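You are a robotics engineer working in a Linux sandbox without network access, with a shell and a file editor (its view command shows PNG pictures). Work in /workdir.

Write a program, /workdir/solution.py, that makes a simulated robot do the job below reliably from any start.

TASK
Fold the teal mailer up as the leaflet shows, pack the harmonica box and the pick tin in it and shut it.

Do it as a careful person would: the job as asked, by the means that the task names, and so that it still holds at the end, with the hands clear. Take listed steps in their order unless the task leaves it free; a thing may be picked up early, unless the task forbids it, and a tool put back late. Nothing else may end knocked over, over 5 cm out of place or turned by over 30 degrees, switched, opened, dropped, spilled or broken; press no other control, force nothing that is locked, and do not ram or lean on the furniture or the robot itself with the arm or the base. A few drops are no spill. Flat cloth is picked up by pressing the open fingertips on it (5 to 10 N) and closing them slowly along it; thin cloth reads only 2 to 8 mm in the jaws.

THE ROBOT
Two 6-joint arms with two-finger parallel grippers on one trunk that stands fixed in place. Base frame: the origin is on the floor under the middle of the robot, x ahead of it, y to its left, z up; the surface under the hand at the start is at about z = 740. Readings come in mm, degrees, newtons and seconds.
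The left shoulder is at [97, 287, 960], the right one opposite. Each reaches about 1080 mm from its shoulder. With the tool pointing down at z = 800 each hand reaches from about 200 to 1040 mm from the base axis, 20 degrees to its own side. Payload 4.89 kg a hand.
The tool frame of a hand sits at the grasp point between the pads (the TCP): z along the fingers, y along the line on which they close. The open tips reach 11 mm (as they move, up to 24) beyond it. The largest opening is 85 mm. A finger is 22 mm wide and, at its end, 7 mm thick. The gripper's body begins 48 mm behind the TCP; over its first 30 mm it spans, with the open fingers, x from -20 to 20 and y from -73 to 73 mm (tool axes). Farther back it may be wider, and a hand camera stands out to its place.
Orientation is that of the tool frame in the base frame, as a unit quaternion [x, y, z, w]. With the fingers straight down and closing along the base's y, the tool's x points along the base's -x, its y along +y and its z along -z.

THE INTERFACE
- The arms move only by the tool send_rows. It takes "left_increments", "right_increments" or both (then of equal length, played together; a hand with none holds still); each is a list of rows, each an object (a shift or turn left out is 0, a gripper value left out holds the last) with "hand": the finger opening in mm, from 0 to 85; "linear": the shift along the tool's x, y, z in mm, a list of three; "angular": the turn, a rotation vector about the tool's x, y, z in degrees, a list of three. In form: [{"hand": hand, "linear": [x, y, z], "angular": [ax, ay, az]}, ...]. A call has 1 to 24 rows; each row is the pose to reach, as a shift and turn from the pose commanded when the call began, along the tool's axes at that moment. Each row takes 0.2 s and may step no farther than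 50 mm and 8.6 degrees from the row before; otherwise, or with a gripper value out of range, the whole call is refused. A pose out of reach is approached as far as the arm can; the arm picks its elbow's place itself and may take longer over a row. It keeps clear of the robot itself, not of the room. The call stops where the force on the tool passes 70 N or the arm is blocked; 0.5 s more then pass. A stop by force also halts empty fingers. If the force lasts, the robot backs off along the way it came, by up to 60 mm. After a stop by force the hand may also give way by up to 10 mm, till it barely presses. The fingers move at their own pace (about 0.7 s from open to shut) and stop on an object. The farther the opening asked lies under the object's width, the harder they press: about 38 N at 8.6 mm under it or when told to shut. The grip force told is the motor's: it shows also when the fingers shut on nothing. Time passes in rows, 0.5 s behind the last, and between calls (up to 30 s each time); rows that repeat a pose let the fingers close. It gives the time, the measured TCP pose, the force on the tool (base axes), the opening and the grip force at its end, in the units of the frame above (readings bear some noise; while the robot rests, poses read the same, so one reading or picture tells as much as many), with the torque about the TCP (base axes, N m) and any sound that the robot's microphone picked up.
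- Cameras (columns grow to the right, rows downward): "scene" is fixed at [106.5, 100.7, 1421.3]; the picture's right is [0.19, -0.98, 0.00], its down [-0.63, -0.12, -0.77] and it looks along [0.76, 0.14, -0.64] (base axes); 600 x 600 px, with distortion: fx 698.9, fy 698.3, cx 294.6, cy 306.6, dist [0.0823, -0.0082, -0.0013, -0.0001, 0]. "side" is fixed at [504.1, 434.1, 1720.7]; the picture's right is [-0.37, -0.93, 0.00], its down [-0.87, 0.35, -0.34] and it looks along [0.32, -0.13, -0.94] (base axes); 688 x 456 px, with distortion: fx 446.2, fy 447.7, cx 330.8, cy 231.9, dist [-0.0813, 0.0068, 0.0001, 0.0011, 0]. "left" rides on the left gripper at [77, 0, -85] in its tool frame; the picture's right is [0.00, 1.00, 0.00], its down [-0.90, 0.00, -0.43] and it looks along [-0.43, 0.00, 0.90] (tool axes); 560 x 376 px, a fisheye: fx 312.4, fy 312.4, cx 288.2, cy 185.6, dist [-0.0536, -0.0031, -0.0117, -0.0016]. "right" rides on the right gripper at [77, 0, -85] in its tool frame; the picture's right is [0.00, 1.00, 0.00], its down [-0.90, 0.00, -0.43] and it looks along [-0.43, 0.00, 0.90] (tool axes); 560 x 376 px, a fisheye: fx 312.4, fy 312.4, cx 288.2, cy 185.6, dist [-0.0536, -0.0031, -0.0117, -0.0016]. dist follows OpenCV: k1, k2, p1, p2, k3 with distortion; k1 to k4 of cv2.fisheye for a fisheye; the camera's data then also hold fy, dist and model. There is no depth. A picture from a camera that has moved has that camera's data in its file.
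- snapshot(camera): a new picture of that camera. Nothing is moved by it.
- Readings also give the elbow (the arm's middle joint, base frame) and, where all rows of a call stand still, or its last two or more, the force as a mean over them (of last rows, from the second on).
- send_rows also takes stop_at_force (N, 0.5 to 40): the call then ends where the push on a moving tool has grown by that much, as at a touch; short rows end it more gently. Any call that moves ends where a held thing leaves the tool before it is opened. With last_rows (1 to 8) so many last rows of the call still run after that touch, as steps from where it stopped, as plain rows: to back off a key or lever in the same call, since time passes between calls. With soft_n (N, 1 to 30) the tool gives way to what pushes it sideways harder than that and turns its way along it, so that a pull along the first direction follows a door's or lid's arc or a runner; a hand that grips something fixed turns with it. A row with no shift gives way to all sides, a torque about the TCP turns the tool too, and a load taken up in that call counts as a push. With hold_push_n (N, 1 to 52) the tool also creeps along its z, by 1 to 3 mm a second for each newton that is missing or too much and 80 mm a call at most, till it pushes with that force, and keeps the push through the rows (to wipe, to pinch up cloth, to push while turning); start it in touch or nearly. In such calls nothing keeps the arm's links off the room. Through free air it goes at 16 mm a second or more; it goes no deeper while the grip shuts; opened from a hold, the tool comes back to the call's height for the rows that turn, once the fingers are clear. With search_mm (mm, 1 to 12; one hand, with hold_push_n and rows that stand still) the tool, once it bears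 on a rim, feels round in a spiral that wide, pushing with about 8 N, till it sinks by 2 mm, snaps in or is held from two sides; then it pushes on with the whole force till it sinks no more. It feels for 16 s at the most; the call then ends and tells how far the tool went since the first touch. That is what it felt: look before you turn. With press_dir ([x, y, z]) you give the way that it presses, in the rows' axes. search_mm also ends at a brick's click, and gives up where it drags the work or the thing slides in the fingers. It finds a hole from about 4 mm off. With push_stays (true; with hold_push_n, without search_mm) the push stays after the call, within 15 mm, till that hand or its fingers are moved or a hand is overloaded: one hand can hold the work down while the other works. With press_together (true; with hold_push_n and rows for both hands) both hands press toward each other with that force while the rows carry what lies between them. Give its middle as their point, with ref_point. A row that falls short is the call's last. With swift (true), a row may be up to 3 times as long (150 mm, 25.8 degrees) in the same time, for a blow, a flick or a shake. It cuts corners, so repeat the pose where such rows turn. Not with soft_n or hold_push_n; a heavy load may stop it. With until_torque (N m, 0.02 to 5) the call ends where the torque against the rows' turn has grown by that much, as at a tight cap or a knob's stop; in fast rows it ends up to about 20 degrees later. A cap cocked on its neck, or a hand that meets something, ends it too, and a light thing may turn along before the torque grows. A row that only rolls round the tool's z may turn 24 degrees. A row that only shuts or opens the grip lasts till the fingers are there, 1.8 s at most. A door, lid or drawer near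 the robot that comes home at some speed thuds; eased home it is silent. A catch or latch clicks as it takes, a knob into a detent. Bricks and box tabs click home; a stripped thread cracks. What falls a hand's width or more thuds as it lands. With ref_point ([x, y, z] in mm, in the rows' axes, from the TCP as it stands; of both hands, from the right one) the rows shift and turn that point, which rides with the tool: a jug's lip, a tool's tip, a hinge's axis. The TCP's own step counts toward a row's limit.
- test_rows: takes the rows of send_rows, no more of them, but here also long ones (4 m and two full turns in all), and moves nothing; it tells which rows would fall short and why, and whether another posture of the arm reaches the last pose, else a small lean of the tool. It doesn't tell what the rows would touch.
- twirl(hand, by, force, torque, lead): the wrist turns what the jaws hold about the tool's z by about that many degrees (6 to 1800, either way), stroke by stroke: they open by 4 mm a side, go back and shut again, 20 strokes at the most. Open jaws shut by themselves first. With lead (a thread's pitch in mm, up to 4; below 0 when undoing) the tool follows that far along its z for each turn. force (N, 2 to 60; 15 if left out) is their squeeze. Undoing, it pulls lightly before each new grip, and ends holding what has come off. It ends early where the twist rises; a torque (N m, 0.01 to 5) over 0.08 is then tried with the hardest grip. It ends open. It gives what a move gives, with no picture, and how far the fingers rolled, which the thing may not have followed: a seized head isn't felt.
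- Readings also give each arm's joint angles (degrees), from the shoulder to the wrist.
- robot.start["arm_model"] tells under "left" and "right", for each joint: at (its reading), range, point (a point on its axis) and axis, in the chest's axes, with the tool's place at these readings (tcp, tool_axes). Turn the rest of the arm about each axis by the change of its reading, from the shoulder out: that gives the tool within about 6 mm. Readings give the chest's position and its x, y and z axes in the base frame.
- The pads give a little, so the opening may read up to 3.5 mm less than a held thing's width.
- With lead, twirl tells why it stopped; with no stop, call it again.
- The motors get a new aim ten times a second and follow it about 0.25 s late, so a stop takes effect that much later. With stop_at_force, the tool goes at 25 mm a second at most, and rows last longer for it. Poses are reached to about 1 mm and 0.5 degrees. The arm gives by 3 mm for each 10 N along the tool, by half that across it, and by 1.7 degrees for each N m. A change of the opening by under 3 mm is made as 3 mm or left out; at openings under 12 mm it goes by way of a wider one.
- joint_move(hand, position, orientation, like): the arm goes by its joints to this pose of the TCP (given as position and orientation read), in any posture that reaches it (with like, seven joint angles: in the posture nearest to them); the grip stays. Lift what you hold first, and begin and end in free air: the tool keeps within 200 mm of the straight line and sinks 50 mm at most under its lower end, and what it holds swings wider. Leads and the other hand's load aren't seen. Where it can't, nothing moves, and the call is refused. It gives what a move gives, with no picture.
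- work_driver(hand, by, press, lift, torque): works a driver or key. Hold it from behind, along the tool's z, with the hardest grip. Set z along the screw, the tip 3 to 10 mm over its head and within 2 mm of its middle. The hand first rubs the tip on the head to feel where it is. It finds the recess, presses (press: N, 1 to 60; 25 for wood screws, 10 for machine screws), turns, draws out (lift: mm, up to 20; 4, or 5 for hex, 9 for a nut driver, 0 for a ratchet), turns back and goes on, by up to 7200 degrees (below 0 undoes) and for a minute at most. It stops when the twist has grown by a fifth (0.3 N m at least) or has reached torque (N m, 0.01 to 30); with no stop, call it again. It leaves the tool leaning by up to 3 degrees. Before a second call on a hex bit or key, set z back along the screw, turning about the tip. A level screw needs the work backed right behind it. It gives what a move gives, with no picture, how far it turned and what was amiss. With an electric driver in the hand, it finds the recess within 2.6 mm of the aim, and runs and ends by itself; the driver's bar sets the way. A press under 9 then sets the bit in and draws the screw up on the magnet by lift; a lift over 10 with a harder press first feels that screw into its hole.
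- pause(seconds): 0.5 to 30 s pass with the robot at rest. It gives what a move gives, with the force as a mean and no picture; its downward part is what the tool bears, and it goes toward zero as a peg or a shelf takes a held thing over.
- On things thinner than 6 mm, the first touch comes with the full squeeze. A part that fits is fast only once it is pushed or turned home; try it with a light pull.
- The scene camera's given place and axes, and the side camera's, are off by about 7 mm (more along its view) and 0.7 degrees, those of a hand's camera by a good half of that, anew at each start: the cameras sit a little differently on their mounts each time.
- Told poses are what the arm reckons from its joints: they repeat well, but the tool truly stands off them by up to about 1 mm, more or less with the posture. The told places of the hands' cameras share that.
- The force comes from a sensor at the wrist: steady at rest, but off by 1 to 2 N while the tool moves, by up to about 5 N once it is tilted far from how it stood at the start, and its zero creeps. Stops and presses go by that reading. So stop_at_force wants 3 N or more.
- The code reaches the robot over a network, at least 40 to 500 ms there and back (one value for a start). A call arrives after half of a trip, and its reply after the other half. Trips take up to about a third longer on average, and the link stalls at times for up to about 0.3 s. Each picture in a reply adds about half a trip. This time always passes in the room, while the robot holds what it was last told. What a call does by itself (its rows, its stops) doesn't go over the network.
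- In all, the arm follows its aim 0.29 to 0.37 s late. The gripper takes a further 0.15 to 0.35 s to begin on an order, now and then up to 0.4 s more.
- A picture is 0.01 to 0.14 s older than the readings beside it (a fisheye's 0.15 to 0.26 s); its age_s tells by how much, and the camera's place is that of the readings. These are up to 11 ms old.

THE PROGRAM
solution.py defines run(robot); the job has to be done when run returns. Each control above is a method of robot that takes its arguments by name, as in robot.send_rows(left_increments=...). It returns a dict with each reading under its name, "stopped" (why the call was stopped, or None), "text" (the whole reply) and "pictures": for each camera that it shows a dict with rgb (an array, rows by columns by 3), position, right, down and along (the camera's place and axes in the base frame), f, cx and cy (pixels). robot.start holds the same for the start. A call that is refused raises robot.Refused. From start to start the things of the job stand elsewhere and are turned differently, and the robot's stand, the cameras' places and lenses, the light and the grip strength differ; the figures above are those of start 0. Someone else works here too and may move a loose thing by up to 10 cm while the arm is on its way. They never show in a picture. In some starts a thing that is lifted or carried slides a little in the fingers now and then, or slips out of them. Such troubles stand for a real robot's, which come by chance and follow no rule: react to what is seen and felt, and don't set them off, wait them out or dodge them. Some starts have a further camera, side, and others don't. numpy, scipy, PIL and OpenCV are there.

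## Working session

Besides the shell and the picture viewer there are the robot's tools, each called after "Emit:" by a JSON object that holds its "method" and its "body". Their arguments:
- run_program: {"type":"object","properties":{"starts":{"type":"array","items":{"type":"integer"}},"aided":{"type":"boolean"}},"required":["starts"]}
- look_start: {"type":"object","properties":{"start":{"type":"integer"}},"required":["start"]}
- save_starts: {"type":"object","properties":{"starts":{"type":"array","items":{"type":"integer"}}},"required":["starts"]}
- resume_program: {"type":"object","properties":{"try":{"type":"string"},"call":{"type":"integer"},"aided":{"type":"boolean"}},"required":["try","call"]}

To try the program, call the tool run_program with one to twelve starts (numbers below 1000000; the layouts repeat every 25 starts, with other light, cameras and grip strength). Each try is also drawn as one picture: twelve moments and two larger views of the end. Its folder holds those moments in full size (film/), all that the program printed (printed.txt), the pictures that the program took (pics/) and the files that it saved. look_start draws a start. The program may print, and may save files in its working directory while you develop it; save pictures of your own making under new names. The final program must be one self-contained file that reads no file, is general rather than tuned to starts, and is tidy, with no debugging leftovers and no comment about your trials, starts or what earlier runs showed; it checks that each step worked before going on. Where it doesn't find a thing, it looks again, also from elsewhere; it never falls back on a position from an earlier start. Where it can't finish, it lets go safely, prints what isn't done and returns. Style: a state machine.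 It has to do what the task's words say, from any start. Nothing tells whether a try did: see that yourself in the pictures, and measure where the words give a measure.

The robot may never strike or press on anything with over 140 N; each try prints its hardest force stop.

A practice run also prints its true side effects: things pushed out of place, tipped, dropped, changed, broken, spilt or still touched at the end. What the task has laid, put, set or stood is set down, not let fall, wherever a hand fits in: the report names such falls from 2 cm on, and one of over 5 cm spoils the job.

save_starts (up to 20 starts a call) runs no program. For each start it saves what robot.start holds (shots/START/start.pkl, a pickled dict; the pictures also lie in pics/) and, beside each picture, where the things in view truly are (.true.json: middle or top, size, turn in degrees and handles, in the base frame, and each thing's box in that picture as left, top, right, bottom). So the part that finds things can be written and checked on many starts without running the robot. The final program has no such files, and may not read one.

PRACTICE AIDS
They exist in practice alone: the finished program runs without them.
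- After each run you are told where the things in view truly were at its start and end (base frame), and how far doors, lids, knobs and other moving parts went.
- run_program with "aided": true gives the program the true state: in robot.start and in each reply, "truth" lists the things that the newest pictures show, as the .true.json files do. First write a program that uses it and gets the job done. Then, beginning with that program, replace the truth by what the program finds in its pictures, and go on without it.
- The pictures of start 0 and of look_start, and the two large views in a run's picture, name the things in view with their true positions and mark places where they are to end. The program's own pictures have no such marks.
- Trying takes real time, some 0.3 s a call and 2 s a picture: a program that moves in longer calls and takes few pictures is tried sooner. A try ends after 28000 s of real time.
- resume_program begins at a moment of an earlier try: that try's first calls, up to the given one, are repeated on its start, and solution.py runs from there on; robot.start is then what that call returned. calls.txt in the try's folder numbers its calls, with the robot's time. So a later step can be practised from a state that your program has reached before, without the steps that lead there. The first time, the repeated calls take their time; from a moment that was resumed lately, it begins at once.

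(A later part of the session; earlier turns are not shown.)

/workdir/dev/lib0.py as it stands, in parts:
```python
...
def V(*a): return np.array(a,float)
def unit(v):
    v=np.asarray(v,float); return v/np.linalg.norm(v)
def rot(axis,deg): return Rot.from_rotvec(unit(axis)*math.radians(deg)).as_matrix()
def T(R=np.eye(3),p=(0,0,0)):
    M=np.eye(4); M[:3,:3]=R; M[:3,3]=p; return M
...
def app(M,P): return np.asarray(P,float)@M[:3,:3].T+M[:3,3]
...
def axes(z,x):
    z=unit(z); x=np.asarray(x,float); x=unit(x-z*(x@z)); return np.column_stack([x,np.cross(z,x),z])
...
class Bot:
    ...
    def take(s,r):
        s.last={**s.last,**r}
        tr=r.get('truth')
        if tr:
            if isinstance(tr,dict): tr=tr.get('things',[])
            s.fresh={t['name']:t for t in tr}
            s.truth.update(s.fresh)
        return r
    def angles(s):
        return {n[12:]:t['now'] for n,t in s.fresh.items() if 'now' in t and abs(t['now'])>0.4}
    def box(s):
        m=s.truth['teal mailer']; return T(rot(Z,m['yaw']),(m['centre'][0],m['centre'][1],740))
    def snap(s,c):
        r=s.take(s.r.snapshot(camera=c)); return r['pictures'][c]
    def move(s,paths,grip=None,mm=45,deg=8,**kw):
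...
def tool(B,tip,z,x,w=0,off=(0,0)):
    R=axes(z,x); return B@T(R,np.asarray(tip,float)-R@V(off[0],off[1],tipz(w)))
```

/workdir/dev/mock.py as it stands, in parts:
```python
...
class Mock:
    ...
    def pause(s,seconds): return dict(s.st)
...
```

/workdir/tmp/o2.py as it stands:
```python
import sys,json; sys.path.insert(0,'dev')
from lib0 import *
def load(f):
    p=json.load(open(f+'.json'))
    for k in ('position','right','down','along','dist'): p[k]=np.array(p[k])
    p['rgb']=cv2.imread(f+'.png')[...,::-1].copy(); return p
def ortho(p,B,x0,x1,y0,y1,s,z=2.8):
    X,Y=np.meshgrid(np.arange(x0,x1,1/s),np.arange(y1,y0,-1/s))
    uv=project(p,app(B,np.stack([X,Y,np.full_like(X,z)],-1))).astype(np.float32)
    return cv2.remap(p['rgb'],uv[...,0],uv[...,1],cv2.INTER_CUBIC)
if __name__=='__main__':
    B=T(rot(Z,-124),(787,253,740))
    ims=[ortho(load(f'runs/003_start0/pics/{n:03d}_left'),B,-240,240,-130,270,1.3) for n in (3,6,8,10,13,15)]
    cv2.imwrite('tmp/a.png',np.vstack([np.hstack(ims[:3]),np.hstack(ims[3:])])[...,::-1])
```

View /workdir/tmp/a.png

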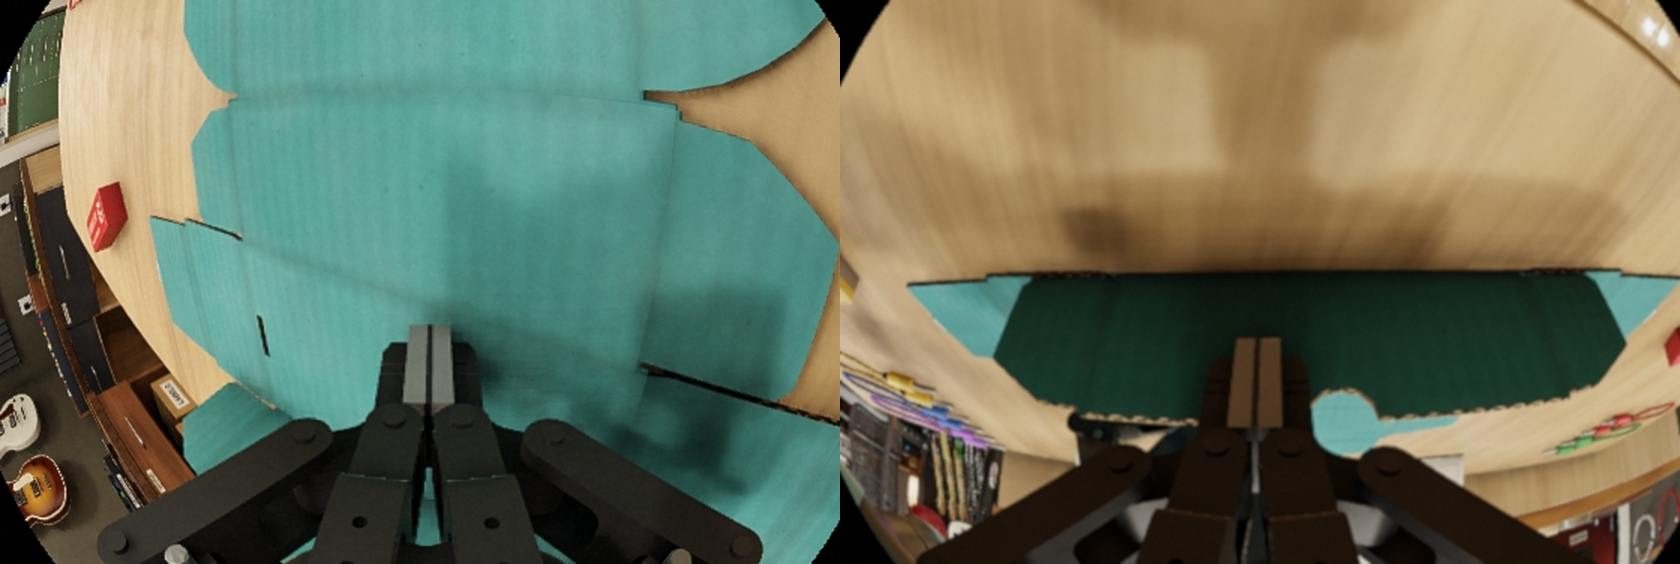

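```bash
cd /workdir/dev; cat >> lib0.py <<'E'
def cs(a): return math.cos(math.radians(a)),math.sin(math.radians(a))
def poke(B,p,z,x,d,w=0):
    R=axes(z,x); l=R.T@unit(d)
    off=(11*np.clip(l[0]*8,-1,1),(7+w/2)*np.clip(l[1]*8,-1,1))
    return tool(B,p,z,x,w,off)
E
cat > e4.py <<'E'
def run(robot):
    b=Bot(robot); B=b.box(); t0=time.time()
    var={574:'B',528:'A',526:'D'}.get(round(robot.start['left_position'][0]),'C'); print('variant',var)
    def say(tag): print(tag,'F',B[:3,:3].T@b.last['left_force'],b.angles())
    def H(x,y,z): return tool(B,(x,y,z),(-1,0,-1),(0,1,0),off=(0,7))
    def lift(c,u,R0,hold,pre,upto,cam):
        L=lambda r,z: poke(B,c+r*u+z*Z,-Z,cam,-u)
        b.move({'left':[L(R0+6,80),L(R0+6,6),L(R0+6,-1.5),L(R0+6,-1.5)],'right':[H(*hold,100),H(*hold,8),H(*hold,-12),H(*hold,-12)]},{'left':0,'right':0})
        R=R0-pre
        b.move({'left':[L(R0+2,-1.5),L(R0,-1.5),L(R,-1.5),L(R,-1.5)]+[L(R*cs(a)[0],-1.5+R*cs(a)[1]) for a in (2,5,9,14,20,20,20)]}); say('20')
        b.move({'left':[L(R*cs(a)[0],-1.5+R*cs(a)[1]) for a in list(range(26,upto,7))+[upto]*3]}); say(upto)
        return L
    def P(c,u,a,r,cam,tilt=30):
        co,si=cs(a); rad=co*u+si*Z; n=-si*u+co*Z
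        return poke(B,c+1.5*Z+r*rad-1.5*n,-Z*cs(tilt)[0]-u*cs(tilt)[1],cam,n)
    if var=='A':
        c=V(25,-45.5,0); u=V(0,-1,0); L=lift(c,u,60.2,(25,-15),6,60,(-1,0,0))
        p=lambda a,r=50:P(c,u,a,r,u)
        b.move({'left':[L(50,70),L(90,60),p(15,80)],'right':[H(25,-15,10),H(25,34,10),H(25,34,-10)]}); say('free')
        b.move({'left':[p(15,56),p(25,54)]+[p(a) for a in (35,50,70,90,105,120,120,120)]}); say('120')
        back=[p(a) for a in (100,80,60,40)]+[p(40,70)]
        b.move({'left':back}); say('free')
        b.move({'left':[p(a) for a in (40,60,80,100,120)]}); b.take(robot.pause(seconds=6)); say('120 held')
        b.move({'left':back}); say('free')
        b.move({'left':[p(a) for a in (40,60,80,100,120,135,150,150,150)]}); say('150')
        b.move({'left':[p(125)]+back}); say('free')
        b.move({'left':[p(a) for a in (40,60,80,100,120,135,150,160,170,177,177,177)]}); say('177')
        b.move({'left':[p(150),p(125)]+back}); say('free')
    if var=='C':
        c=V(-80,-72,0); u=V(-1,0,0); L=lift(c,u,39,(0,-72),5,70,(0,-1,0))
        p=lambda a,r=31:P(c,u,a,r,(0,-1,0),20)
        b.move({'left':[L(30,50),L(60,40),p(20,60)]}); say('free')
        b.move({'left':[p(20,36)]+[p(a) for a in (35,50,70,90,105,120,120,120)]}); say('120')
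        back=[p(a) for a in (100,80,60,40)]+[p(40,50)]
        b.move({'left':back}); say('free')
        b.move({'left':[p(a) for a in (40,60,80,100,120,135,150,150,150)]}); say('150')
        b.move({'left':[p(125)]+back}); say('free')
        b.move({'left':[p(a) for a in (40,60,80,100,120,135,150,160,170,180,180,180)]}); say('180')
        b.move({'left':[p(150),p(125)]+back}); say('free')
    if var=='B':
        c=V(-83,25,0); u=V(-1,0,0); L=lift(c,u,126,(20,15),3,50,(0,-1,0))
        b.move({'left':[L(100,110),L(140,100)]}); say('free'); b.snap('side')
    if var=='D':
        R=axes((0,0,-1),(-1,0,0)); Rd=rot((0,1,0),15)@R
        for k in ((100,-60),(150,20),(90,130),(30,190),(-100,-60)):
            c=app(B,(k[0],k[1],0))
            b.move({'left':[T(Rd,c+V(0,0,150)-Rd@V(77,0,-85)+V(0,0,0))]},{'left':85}); b.snap('left')
        Lp=T(R,(600,330,1000)); 
        cam=app(Lp,(77,0,-85)); f=cam+230*(Lp[:3,:3]@V(-0.2,0,0.98))
        Rr=axes((0,1,0),(0,0,-1))
        b.move({'left':[Lp],'right':[T(Rr,f+V(0,50,0))]},{'right':0}); b.snap('left'); print(b.last['right_position'],b.last['right_orientation'])
        b.move({'right':[T(Rr,f+V(0,50,0))]*4},{'right':85}); b.snap('left')
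        b.move({'right':[T(axes((0,1,0),(-1,0,0)),f+V(0,50,0))]},{'right':0}); b.snap('left'); print(b.last['right_position'],b.last['right_orientation'])
    print(time.time()-t0)
E
cat lib0.py e4.py > ../solution.py; for s in 0 25 1 8; do python3 mock.py ../solution.py $s|grep -E 'IK|clock|var'; done
```

```text
variant B
clock 12.400000000000002 calls 4
variant A
clock 34.199999999999996 calls 12
variant C
IK? right [ 41.6  89.8   0.  134.8  91.9 -88.1] -15.758482128360015
IK? left [-16.1  84.4   0.   65.8  82.4 -68.4] -1.669425147774973
clock 28.200000000000003 calls 10
variant D
IK? left [11.1 80.7  6.6 72.6 87.1 10.8] 1.34587059611124
IK? left [ 9.  84.4  0.  69.6 87.7  8.7] -77.31691057318108
IK? left [ 2.8 84.7  0.  69.7 89.3  2.7] -123.22116969957881
IK? left [ 0.4 84.5  0.  69.5 89.9  0.4] -93.78785980673501
clock 19.0 calls 8
```

```bash
cd /workdir/dev; sed -i "s/526:'D'/497:'D'/; s/((100,-60),(150,20),(90,130),(30,190),(-100,-60))/((90,-40),(150,20),(90,130),(30,200),(-100,100))/" e4.py; cat lib0.py e4.py > ../solution.py; python3 mock.py ../solution.py 13|grep -E 'IK|clock|var'; sed "s/574:'B'/574:'C'/" ../solution.py > /tmp/c.py; python3 mock.py /tmp/c.py 0 | grep -E 'IK|clock|var'
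```

```text
variant D
clock 17.6 calls 8
variant C
clock 28.6 calls 10
```

Emit:
{"method": "run_program", "body": {"starts": [0,25,50,13], "aided": true}}

```text
start 0: the program ran to its end; ended at 14 s after 5 calls; force stops 0; side effects: mo mailer is still touched; picture: runs/008_start0/film.png
truly, at the start (base frame, mm): teal mailer middle [787.0, 253.0, 741.0], turned -124.0 degrees; harmonica box middle [992.0, 518.0, 750.0], turned -100.0 degrees; teal mailer inside top [791.0, 251.0, 743.0], turned -124.0 degrees; pick tin middle [580.0, 46.0, 748.0], turned 59.0 degrees; yellow patch plug middle [689.0, -103.0, 747.0], turned -43.0 degrees; teal mailer front wall middle [725.0, 295.0, 741.0], turned to 0.0 degrees (shut 90.0, open 0.0); teal mailer right inner wall middle [687.0, 103.0, 741.0], turned to -0.0 degrees (shut 90.0, open 0.0); teal mailer left front ear middle [781.0, 378.0, 741.0], turned to -0.0 degrees (shut 90.0, open 0.0); yellow patch plug middle [717.0, -131.0, 747.0], turned -43.0 degrees; yellow patch lead middle [616.0, -205.0, 743.0]; teal mailer right front ear middle [670.0, 212.0, 741.0], turned to -0.0 degrees (shut 90.0, open 0.0); teal mailer right wall top middle [705.0, 130.0, 741.0], turned to -0.0 degrees (shut 90.0, open 0.0); blue patch plug middle [746.0, -159.0, 747.0], turned -43.0 degrees; teal mailer right outer wall middle [724.0, 159.0, 741.0], turned to -0.0 degrees (shut 90.0, open 0.0); teal mailer left outer wall middle [851.0, 348.0, 741.0], turned to -0.0 degrees (shut 90.0, open 0.0); blue patch lead middle [673.0, -261.0, 743.0]
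truly, at the end (base frame, mm): teal mailer middle [788.0, 254.0, 741.0], turned -124.0 degrees; harmonica box middle [992.0, 518.0, 750.0], turned -100.0 degrees; teal mailer inside top [791.0, 251.0, 743.0], turned -124.0 degrees; pick tin middle [580.0, 46.0, 748.0], turned 59.0 degrees; teal mailer back wall middle [851.0, 211.0, 742.0], turned to 0.0 degrees (shut 90.0, open 0.0); teal mailer right outer wall middle [724.0, 159.0, 742.0], turned to 0.0 degrees (shut 90.0, open 0.0); teal mailer right back ear middle [794.0, 130.0, 742.0], turned to 0.0 degrees (shut 90.0, open 0.0); teal mailer front wall middle [725.0, 296.0, 742.0], turned to 0.0 degrees (shut 90.0, open 0.0); teal mailer right front ear middle [671.0, 212.0, 742.0], turned to 0.0 degrees (shut 90.0, open 0.0); teal mailer right wall top middle [706.0, 131.0, 742.0], turned to -0.0 degrees (shut 90.0, open 0.0); teal mailer left inner wall middle [888.0, 404.0, 743.0], turned to 0.4 degrees (shut 90.0, open 0.0); teal mailer lid middle [913.0, 170.0, 742.0], turned to -0.0 degrees (shut 90.0, open 0.0); teal mailer left back ear middle [905.0, 295.0, 742.0], turned to 0.0 degrees (shut 90.0, open 0.0); teal mailer left wall top middle [870.0, 377.0, 743.0], turned to 0.2 degrees (shut 90.0, open 0.0); teal mailer left outer wall middle [851.0, 349.0, 742.0], turned to 0.9 degrees (shut 90.0, open 0.0); teal mailer right lid wing middle [860.0, 92.0, 742.0], turned to -0.0 degrees (shut 90.0, open 0.0)
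truly, parts that move: teal mailer front wall turns from 90 (shut) to 0 (open) degrees: 0 at the start, 0 to 0 on the way, 0 at the end; teal mailer right inner wall turns from 90 (shut) to 0 (open) degrees: -0 at the start, -0 to -0 on the way, -0 at the end; teal mailer left front ear turns from 90 (shut) to 0 (open) degrees: -0 at the start, -0 to -0 on the way, -0 at the end; teal mailer right front ear turns from 90 (shut) to 0 (open) degrees: -0 at the start, -0 to -0 on the way, 0 at the end; teal mailer right wall top turns from 90 (shut) to 0 (open) degrees: -0 at the start, -0 to -0 on the way, -0 at the end; teal mailer right outer wall turns from 90 (shut) to 0 (open) degrees: -0 at the start, -0 to -0 on the way, 0 at the end; teal mailer left outer wall turns from 90 (shut) to 0 (open) degrees: -0 at the start, -0 to 9.1 on the way, 0.9 at the end; teal mailer left inner wall turns from 90 (shut) to 0 (open) degrees: 0 at the start, 0 to 10.9 on the way, 0.4 at the end
variant B
20 F [-3.1  0.7  0. ] {'left inner wall': 10.9, 'left wall top': 11.6, 'left outer wall': 9.1}
50 F [ 0.1  0.3 -0.6] {'left outer wall': 0.9}
free F [0.6 0.3 0. ] {'left outer wall': 0.9}
61.62175107002258

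start 25: the program ran to its end; ended at 41 s after 13 calls; force stops 0; side effects: mo mailer is still touched; picture: runs/008_start25/film.png
truly, at the start (base frame, mm): teal mailer middle [787.0, 253.0, 741.0], turned -124.0 degrees; harmonica box middle [992.0, 518.0, 750.0], turned -100.0 degrees; teal mailer inside top [791.0, 251.0, 743.0], turned -124.0 degrees; pick tin middle [580.0, 46.0, 748.0], turned 59.0 degrees; yellow patch plug middle [689.0, -103.0, 747.0], turned -43.0 degrees; yellow patch plug middle [717.0, -131.0, 747.0], turned -43.0 degrees; blue patch plug middle [746.0, -159.0, 747.0], turned -43.0 degrees; yellow patch lead middle [616.0, -205.0, 743.0]; blue patch plug middle [774.0, -188.0, 747.0], turned -43.0 degrees; blue patch lead middle [673.0, -261.0, 743.0]; teal mailer right inner wall middle [687.0, 103.0, 741.0], turned to -0.0 degrees (shut 90.0, open 0.0); purple patch plug middle [802.0, -216.0, 747.0], turned -43.0 degrees; teal mailer right wall top middle [705.0, 130.0, 741.0], turned to -0.0 degrees (shut 90.0, open 0.0); purple patch plug middle [830.0, -244.0, 747.0], turned -43.0 degrees; purple patch lead middle [730.0, -318.0, 743.0]; teal mailer right outer wall middle [724.0, 159.0, 741.0], turned to -0.0 degrees (shut 90.0, open 0.0)
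truly, at the end (base frame, mm): teal mailer middle [789.0, 252.0, 741.0], turned -124.0 degrees; harmonica box middle [992.0, 518.0, 750.0], turned -100.0 degrees; teal mailer inside top [793.0, 250.0, 743.0], turned -124.0 degrees; pick tin middle [580.0, 46.0, 748.0], turned 59.0 degrees; teal mailer back wall middle [853.0, 210.0, 742.0], turned to 0.0 degrees (shut 90.0, open 0.0); teal mailer right back ear middle [796.0, 128.0, 742.0], turned to 0.0 degrees (shut 90.0, open 0.0); teal mailer front wall middle [726.0, 294.0, 742.0], turned to 1.1 degrees (shut 90.0, open 0.0); teal mailer right outer wall middle [726.0, 157.0, 742.0], turned to 0.1 degrees (shut 90.0, open 0.0); teal mailer right front ear middle [672.0, 211.0, 742.0], turned to 0.0 degrees (shut 90.0, open 0.0); teal mailer right wall top middle [708.0, 129.0, 742.0], turned to -0.0 degrees (shut 90.0, open 0.0); teal mailer lid middle [915.0, 169.0, 742.0], turned to -0.0 degrees (shut 90.0, open 0.0); teal mailer right lid wing middle [862.0, 91.0, 742.0], turned to 0.0 degrees (shut 90.0, open 0.0); teal mailer left back ear middle [907.0, 294.0, 742.0], turned to 0.1 degrees (shut 90.0, open 0.0); teal mailer left front ear middle [783.0, 377.0, 742.0], turned to 0.0 degrees (shut 90.0, open 0.0); teal mailer right inner wall middle [689.0, 102.0, 742.0], turned to -0.0 degrees (shut 90.0, open 0.0); teal mailer left outer wall middle [853.0, 347.0, 742.0], turned to 0.1 degrees (shut 90.0, open 0.0)
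truly, parts that move: teal mailer right inner wall turns from 90 (shut) to 0 (open) degrees: -0 at the start, -0 to -0 on the way, -0 at the end; teal mailer right wall top turns from 90 (shut) to 0 (open) degrees: -0 at the start, -0 to -0 on the way, -0 at the end; teal mailer right outer wall turns from 90 (shut) to 0 (open) degrees: -0 at the start, -0 to 0.1 on the way, 0.1 at the end; teal mailer front wall turns from 90 (shut) to 0 (open) degrees: 0 at the start, 0 to 14.9 on the way, 1.1 at the end; teal mailer right front ear turns from 90 (shut) to 0 (open) degrees: 0 at the start, 0 to 0 on the way, 0 at the end; teal mailer back wall turns from 90 (shut) to 0 (open) degrees: -0 at the start, -0 to -0 on the way, 0 at the end; teal mailer right back ear turns from 90 (shut) to 0 (open) degrees: 0 at the start, 0 to 0 on the way, 0 at the end; teal mailer left front ear turns from 90 (shut) to 0 (open) degrees: 0 at the start, 0 to 0 on the way, 0 at the end
variant A
20 F [-1.1 -9.8 -1.1] {'front wall': 14.9}
60 F [ 0.5 -0.  -0.6] {'front wall': 1.1}
free F [ 1.2 -0.9  1.5] {'front wall': 1.1}
120 F [ 1.1 -1.2  1.5] {'front wall': 1.1}
free F [ 0.9 -0.3  1.1] {'front wall': 1.1}
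120 held F [ 0.6 -1.4  1.7] {'front wall': 1.1}
free F [ 1.1 -0.7  1.1] {'front wall': 1.1}
150 F [ 1.  -1.4  1.3] {'front wall': 1.1}
free F [ 0.6 -0.6  1.4] {'front wall': 1.1}
177 F [ 1.3 -0.9  1.9] {'front wall': 1.1}
free F [ 0.9 -0.7  1. ] {'front wall': 1.1}
191.2030792236328

start 50: the program ran to its end; ended at 30 s after 10 calls; force stops 0; side effects: mo mailer front is still touched; picture: runs/008_start50/film.png
truly, at the start (base frame, mm): teal mailer middle [787.0, 253.0, 741.0], turned -124.0 degrees; harmonica box middle [992.0, 518.0, 750.0], turned -100.0 degrees; teal mailer inside top [791.0, 251.0, 743.0], turned -124.0 degrees; pick tin middle [580.0, 46.0, 748.0], turned 59.0 degrees; yellow patch plug middle [689.0, -103.0, 747.0], turned -43.0 degrees; yellow patch plug middle [717.0, -131.0, 747.0], turned -43.0 degrees; yellow patch lead middle [616.0, -205.0, 743.0]; blue patch plug middle [746.0, -159.0, 747.0], turned -43.0 degrees; teal mailer right inner wall middle [687.0, 103.0, 741.0], turned to -0.0 degrees (shut 90.0, open 0.0); blue patch plug middle [774.0, -188.0, 747.0], turned -43.0 degrees; blue patch lead middle [673.0, -261.0, 743.0]; teal mailer right wall top middle [705.0, 130.0, 741.0], turned to -0.0 degrees (shut 90.0, open 0.0); purple patch plug middle [802.0, -216.0, 747.0], turned -43.0 degrees; teal mailer right outer wall middle [724.0, 159.0, 741.0], turned to -0.0 degrees (shut 90.0, open 0.0); teal mailer right back ear middle [794.0, 129.0, 741.0], turned to 0.0 degrees (shut 90.0, open 0.0); purple patch plug middle [830.0, -244.0, 747.0], turned -43.0 degrees
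truly, at the end (base frame, mm): teal mailer middle [788.0, 254.0, 742.0], turned -124.0 degrees; harmonica box middle [992.0, 518.0, 750.0], turned -100.0 degrees; teal mailer inside top [791.0, 252.0, 743.0], turned -124.0 degrees; pick tin middle [580.0, 46.0, 748.0], turned 59.0 degrees; teal mailer front wall middle [725.0, 296.0, 741.0], turned to -0.0 degrees (shut 90.0, open 0.0); teal mailer left front ear middle [781.0, 378.0, 742.0], turned to 0.0 degrees (shut 90.0, open 0.0); teal mailer left wall top middle [870.0, 377.0, 742.0], turned to -0.0 degrees (shut 90.0, open 0.0); teal mailer right front ear middle [671.0, 212.0, 742.0], turned to 0.0 degrees (shut 90.0, open 0.0); teal mailer left outer wall middle [851.0, 349.0, 742.0], turned to 0.0 degrees (shut 90.0, open 0.0); teal mailer left inner wall middle [888.0, 404.0, 742.0], turned to -0.0 degrees (shut 90.0, open 0.0); teal mailer right outer wall middle [725.0, 159.0, 742.0], turned to 0.0 degrees (shut 90.0, open 0.0); teal mailer back wall middle [851.0, 212.0, 742.0], turned to -0.0 degrees (shut 90.0, open 0.0); teal mailer right wall top middle [706.0, 131.0, 742.0], turned to -0.0 degrees (shut 90.0, open 0.0); teal mailer left back ear middle [905.0, 296.0, 742.0], turned to 0.0 degrees (shut 90.0, open 0.0); teal mailer right back ear middle [795.0, 130.0, 742.0], turned to 0.0 degrees (shut 90.0, open 0.0); teal mailer right inner wall middle [688.0, 103.0, 742.0], turned to -0.0 degrees (shut 90.0, open 0.0)
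truly, parts that move: teal mailer right inner wall turns from 90 (shut) to 0 (open) degrees: -0 at the start, -0 to -0 on the way, -0 at the end; teal mailer right wall top turns from 90 (shut) to 0 (open) degrees: -0 at the start, -0 to -0 on the way, -0 at the end; teal mailer right outer wall turns from 90 (shut) to 0 (open) degrees: -0 at the start, -0 to -0 on the way, 0 at the end; teal mailer right back ear turns from 90 (shut) to 0 (open) degrees: 0 at the start, 0 to 0 on the way, 0 at the end; teal mailer front wall turns from 90 (shut) to 0 (open) degrees: -0 at the start, -0 to -0 on the way, -0 at the end; teal mailer left front ear turns from 90 (shut) to 0 (open) degrees: 0 at the start, 0 to 0 on the way, 0 at the end; teal mailer left wall top turns from 90 (shut) to 0 (open) degrees: -0 at the start, -0 to -0 on the way, -0 at the end; teal mailer left outer wall turns from 90 (shut) to 0 (open) degrees: 0 at the start, 0 to 0 on the way, 0 at the end
variant C
20 F [-0.2 -0.1  0.3] {}
70 F [-0.4 -0.   0.1] {}
free F [-0.  -0.9 -0.2] {}
120 F [-0.6 -0.5  0.3] {}
free F [ 0.  -0.7  0. ] {}
150 F [-0.3 -0.6  0.3] {}
free F [ 0.1 -0.7 -0.2] {}
180 F [-0.1 -0.9  0.4] {}
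free F [ 0.3 -0.9 -0.2] {}
161.8888909816742

start 13: the program ran to its end; ended at 23 s after 16 calls; force stops 0; side effects: mo picks is still touched; picture: runs/008_start13/film.png
truly, at the start (base frame, mm): teal mailer middle [740.0, 275.0, 741.0], turned 97.0 degrees; harmonica box middle [997.0, 579.0, 750.0], turned 18.0 degrees; teal mailer inside top [736.0, 275.0, 743.0], turned 97.0 degrees; pick tin middle [571.0, 52.0, 748.0], turned -13.0 degrees; yellow patch plug middle [654.0, -68.0, 747.0], turned -43.0 degrees; yellow patch plug middle [682.0, -96.0, 747.0], turned -43.0 degrees; yellow patch lead middle [581.0, -169.0, 743.0]; blue patch plug middle [710.0, -124.0, 747.0], turned -43.0 degrees; teal mailer right lid wing middle [581.0, 351.0, 741.0], turned to 0.0 degrees (shut 90.0, open 0.0); blue patch plug middle [739.0, -152.0, 747.0], turned -43.0 degrees; blue patch lead middle [637.0, -225.0, 743.0]; teal mailer right back ear middle [655.0, 365.0, 741.0], turned to 0.0 degrees (shut 90.0, open 0.0); teal mailer tuck flap middle [521.0, 249.0, 741.0], turned to -0.0 degrees (shut 90.0, open 0.0); purple patch plug middle [767.0, -181.0, 747.0], turned -43.0 degrees; teal mailer lid middle [591.0, 257.0, 741.0], turned to -0.0 degrees (shut 90.0, open 0.0); teal mailer left lid wing middle [603.0, 164.0, 741.0], turned to 0.0 degrees (shut 90.0, open 0.0)
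truly, at the end (base frame, mm): teal mailer middle [740.0, 275.0, 741.0], turned 97.0 degrees; harmonica box middle [997.0, 579.0, 750.0], turned 18.0 degrees; teal mailer inside top [736.0, 275.0, 743.0], turned 97.0 degrees; pick tin middle [604.0, 85.0, 748.0], turned -12.0 degrees; teal mailer right lid wing middle [581.0, 351.0, 741.0], turned to 0.0 degrees (shut 90.0, open 0.0); teal mailer right back ear middle [655.0, 365.0, 741.0], turned to 0.0 degrees (shut 90.0, open 0.0); teal mailer lid middle [591.0, 257.0, 741.0], turned to -0.0 degrees (shut 90.0, open 0.0); teal mailer tuck flap middle [521.0, 249.0, 741.0], turned to -0.0 degrees (shut 90.0, open 0.0); teal mailer back wall middle [665.0, 266.0, 741.0], turned to -0.0 degrees (shut 90.0, open 0.0); teal mailer right outer wall middle [727.0, 388.0, 741.0], turned to -0.0 degrees (shut 90.0, open 0.0); teal mailer right wall top middle [723.0, 422.0, 741.0], turned to -0.0 degrees (shut 90.0, open 0.0); teal mailer right inner wall middle [719.0, 455.0, 741.0], turned to -0.0 degrees (shut 90.0, open 0.0); teal mailer left lid wing middle [603.0, 164.0, 741.0], turned to 0.0 degrees (shut 90.0, open 0.0); teal mailer left back ear middle [678.0, 167.0, 741.0], turned to 0.0 degrees (shut 90.0, open 0.0); teal mailer right front ear middle [802.0, 383.0, 741.0], turned to -0.0 degrees (shut 90.0, open 0.0); teal mailer front wall middle [815.0, 284.0, 741.0], turned to 0.0 degrees (shut 90.0, open 0.0)
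truly, parts that move: teal mailer right lid wing turns from 90 (shut) to 0 (open) degrees: 0 at the start, 0 to 0 on the way, 0 at the end; teal mailer right back ear turns from 90 (shut) to 0 (open) degrees: 0 at the start, 0 to 0 on the way, 0 at the end; teal mailer tuck flap turns from 90 (shut) to 0 (open) degrees: -0 at the start, -0 to -0 on the way, -0 at the end; teal mailer lid turns from 90 (shut) to 0 (open) degrees: -0 at the start, -0 to -0 on the way, -0 at the end; teal mailer left lid wing turns from 90 (shut) to 0 (open) degrees: 0 at the start, 0 to 0 on the way, 0 at the end; teal mailer right front ear turns from 90 (shut) to 0 (open) degrees: -0 at the start, -0 to -0 on the way, -0 at the end; teal mailer front wall turns from 90 (shut) to 0 (open) degrees: 0 at the start, 0 to 0 on the way, 0 at the end; teal mailer right outer wall turns from 90 (shut) to 0 (open) degrees: -0 at the start, -0 to -0 on the way, -0 at the end
variant D
stopped: stopped in row 15 (right hand): the arm was blocked (forearm on someth []
[572.8, 336.8, 878.4] [-0.467, 0.595, 0.461, 0.463]
stopped: stopped in row 3 (right hand): the arm was blocked (forearm on somethi []
stopped: stopped in row 7 (right hand): the arm was blocked (forearm on somethi []
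[573.5, 365.3, 899.4] [-0.278, 0.672, 0.625, 0.283]
88.61449193954468
```

```bash
cd /workdir; ls runs/008_start13/pics | tr '\n' ' '; cat > tmp/o3.py <<'E'
import sys,glob; sys.path.insert(0,'tmp')
from o2 import *
fs=sorted(glob.glob('runs/008_start13/pics/*_left.png'))[1:]
B=T(rot(Z,97),(740,275,740))
ims=[ortho(load(f[:-4]),B,-240,240,-130,270,1.3) for f in fs[:5]]+[np.zeros((520,624,3),np.uint8)]
a=np.vstack([np.hstack(ims[:3]),np.hstack(ims[3:])])
g=np.hstack([cv2.resize(load(f[:-4])['rgb'],(624,419)) for f in fs[5:8]])
cv2.imwrite('tmp/a.png',np.vstack([a,g])[...,::-1])
E
python3 tmp/o3.py
```

```text
000_left.json 000_left.png 000_right.json 000_right.png 000_scene.json 000_scene.png 000_side.json 000_side.png 002_left.json 002_left.png 004_left.json 004_left.png 007_left.json 007_left.png 009_left.json 009_left.png 012_left.json 012_left.png 014_left.json 014_left.png 017_left.json 017_left.png 020_left.json 020_left.png 
```

View /workdir/tmp/a.png

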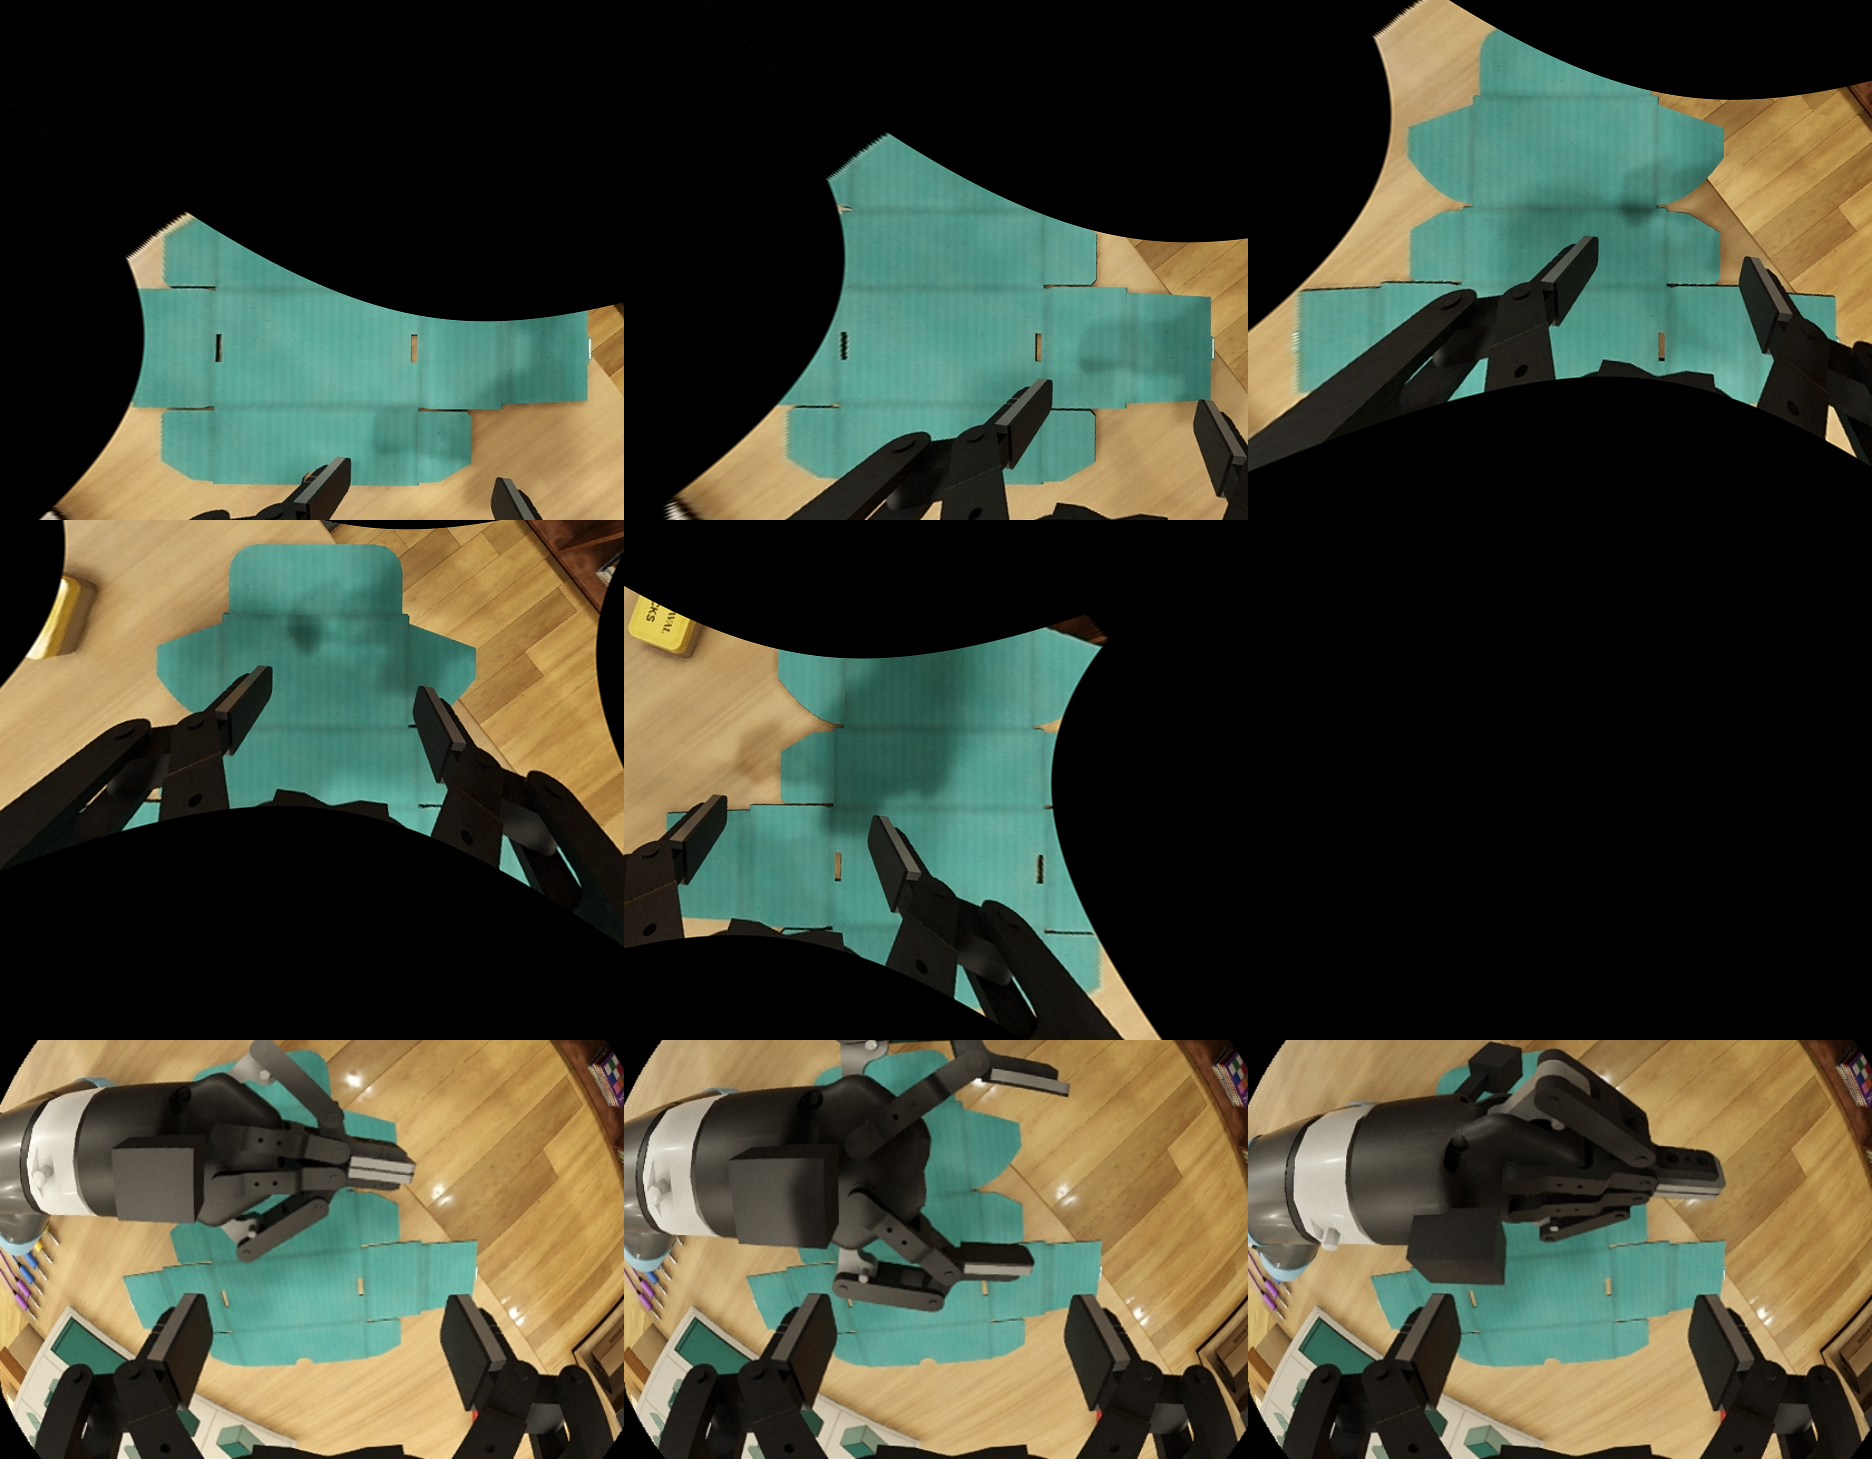

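```bash
cd /workdir; cat > tmp/o3.py <<'E'
import sys,glob; sys.path.insert(0,'tmp')
from o2 import *
fs=sorted(glob.glob('runs/008_start13/pics/*_left.png'))[1:]
B=T(rot(Z,97),(740,275,740))
def g(f,x0,x1,y0,y1,s):
    im=ortho(load(f[:-4]),B,x0,x1,y0,y1,s,3).copy()
    for x in range(x0,x1,10):
        c=int((x-x0)*s); im[::4,c]=0
        if x%20==0: cv2.putText(im,str(x),(c,12),0,.4,(0,0,160))
    for y in range(y0+10,y1,10):
        r=int((y1-y)*s); im[r,::4]=0
        if y%20==0: cv2.putText(im,str(y),(0,r),0,.4,(0,0,160))
    return im
a=g(fs[0],60,220,-110,60,5.5); b=g(fs[2],-10,150,40,210,5.5)
cv2.imwrite('tmp/a.png',np.hstack([a,b])[...,::-1])
E
python3 tmp/o3.py
```

```text
(no output)
```

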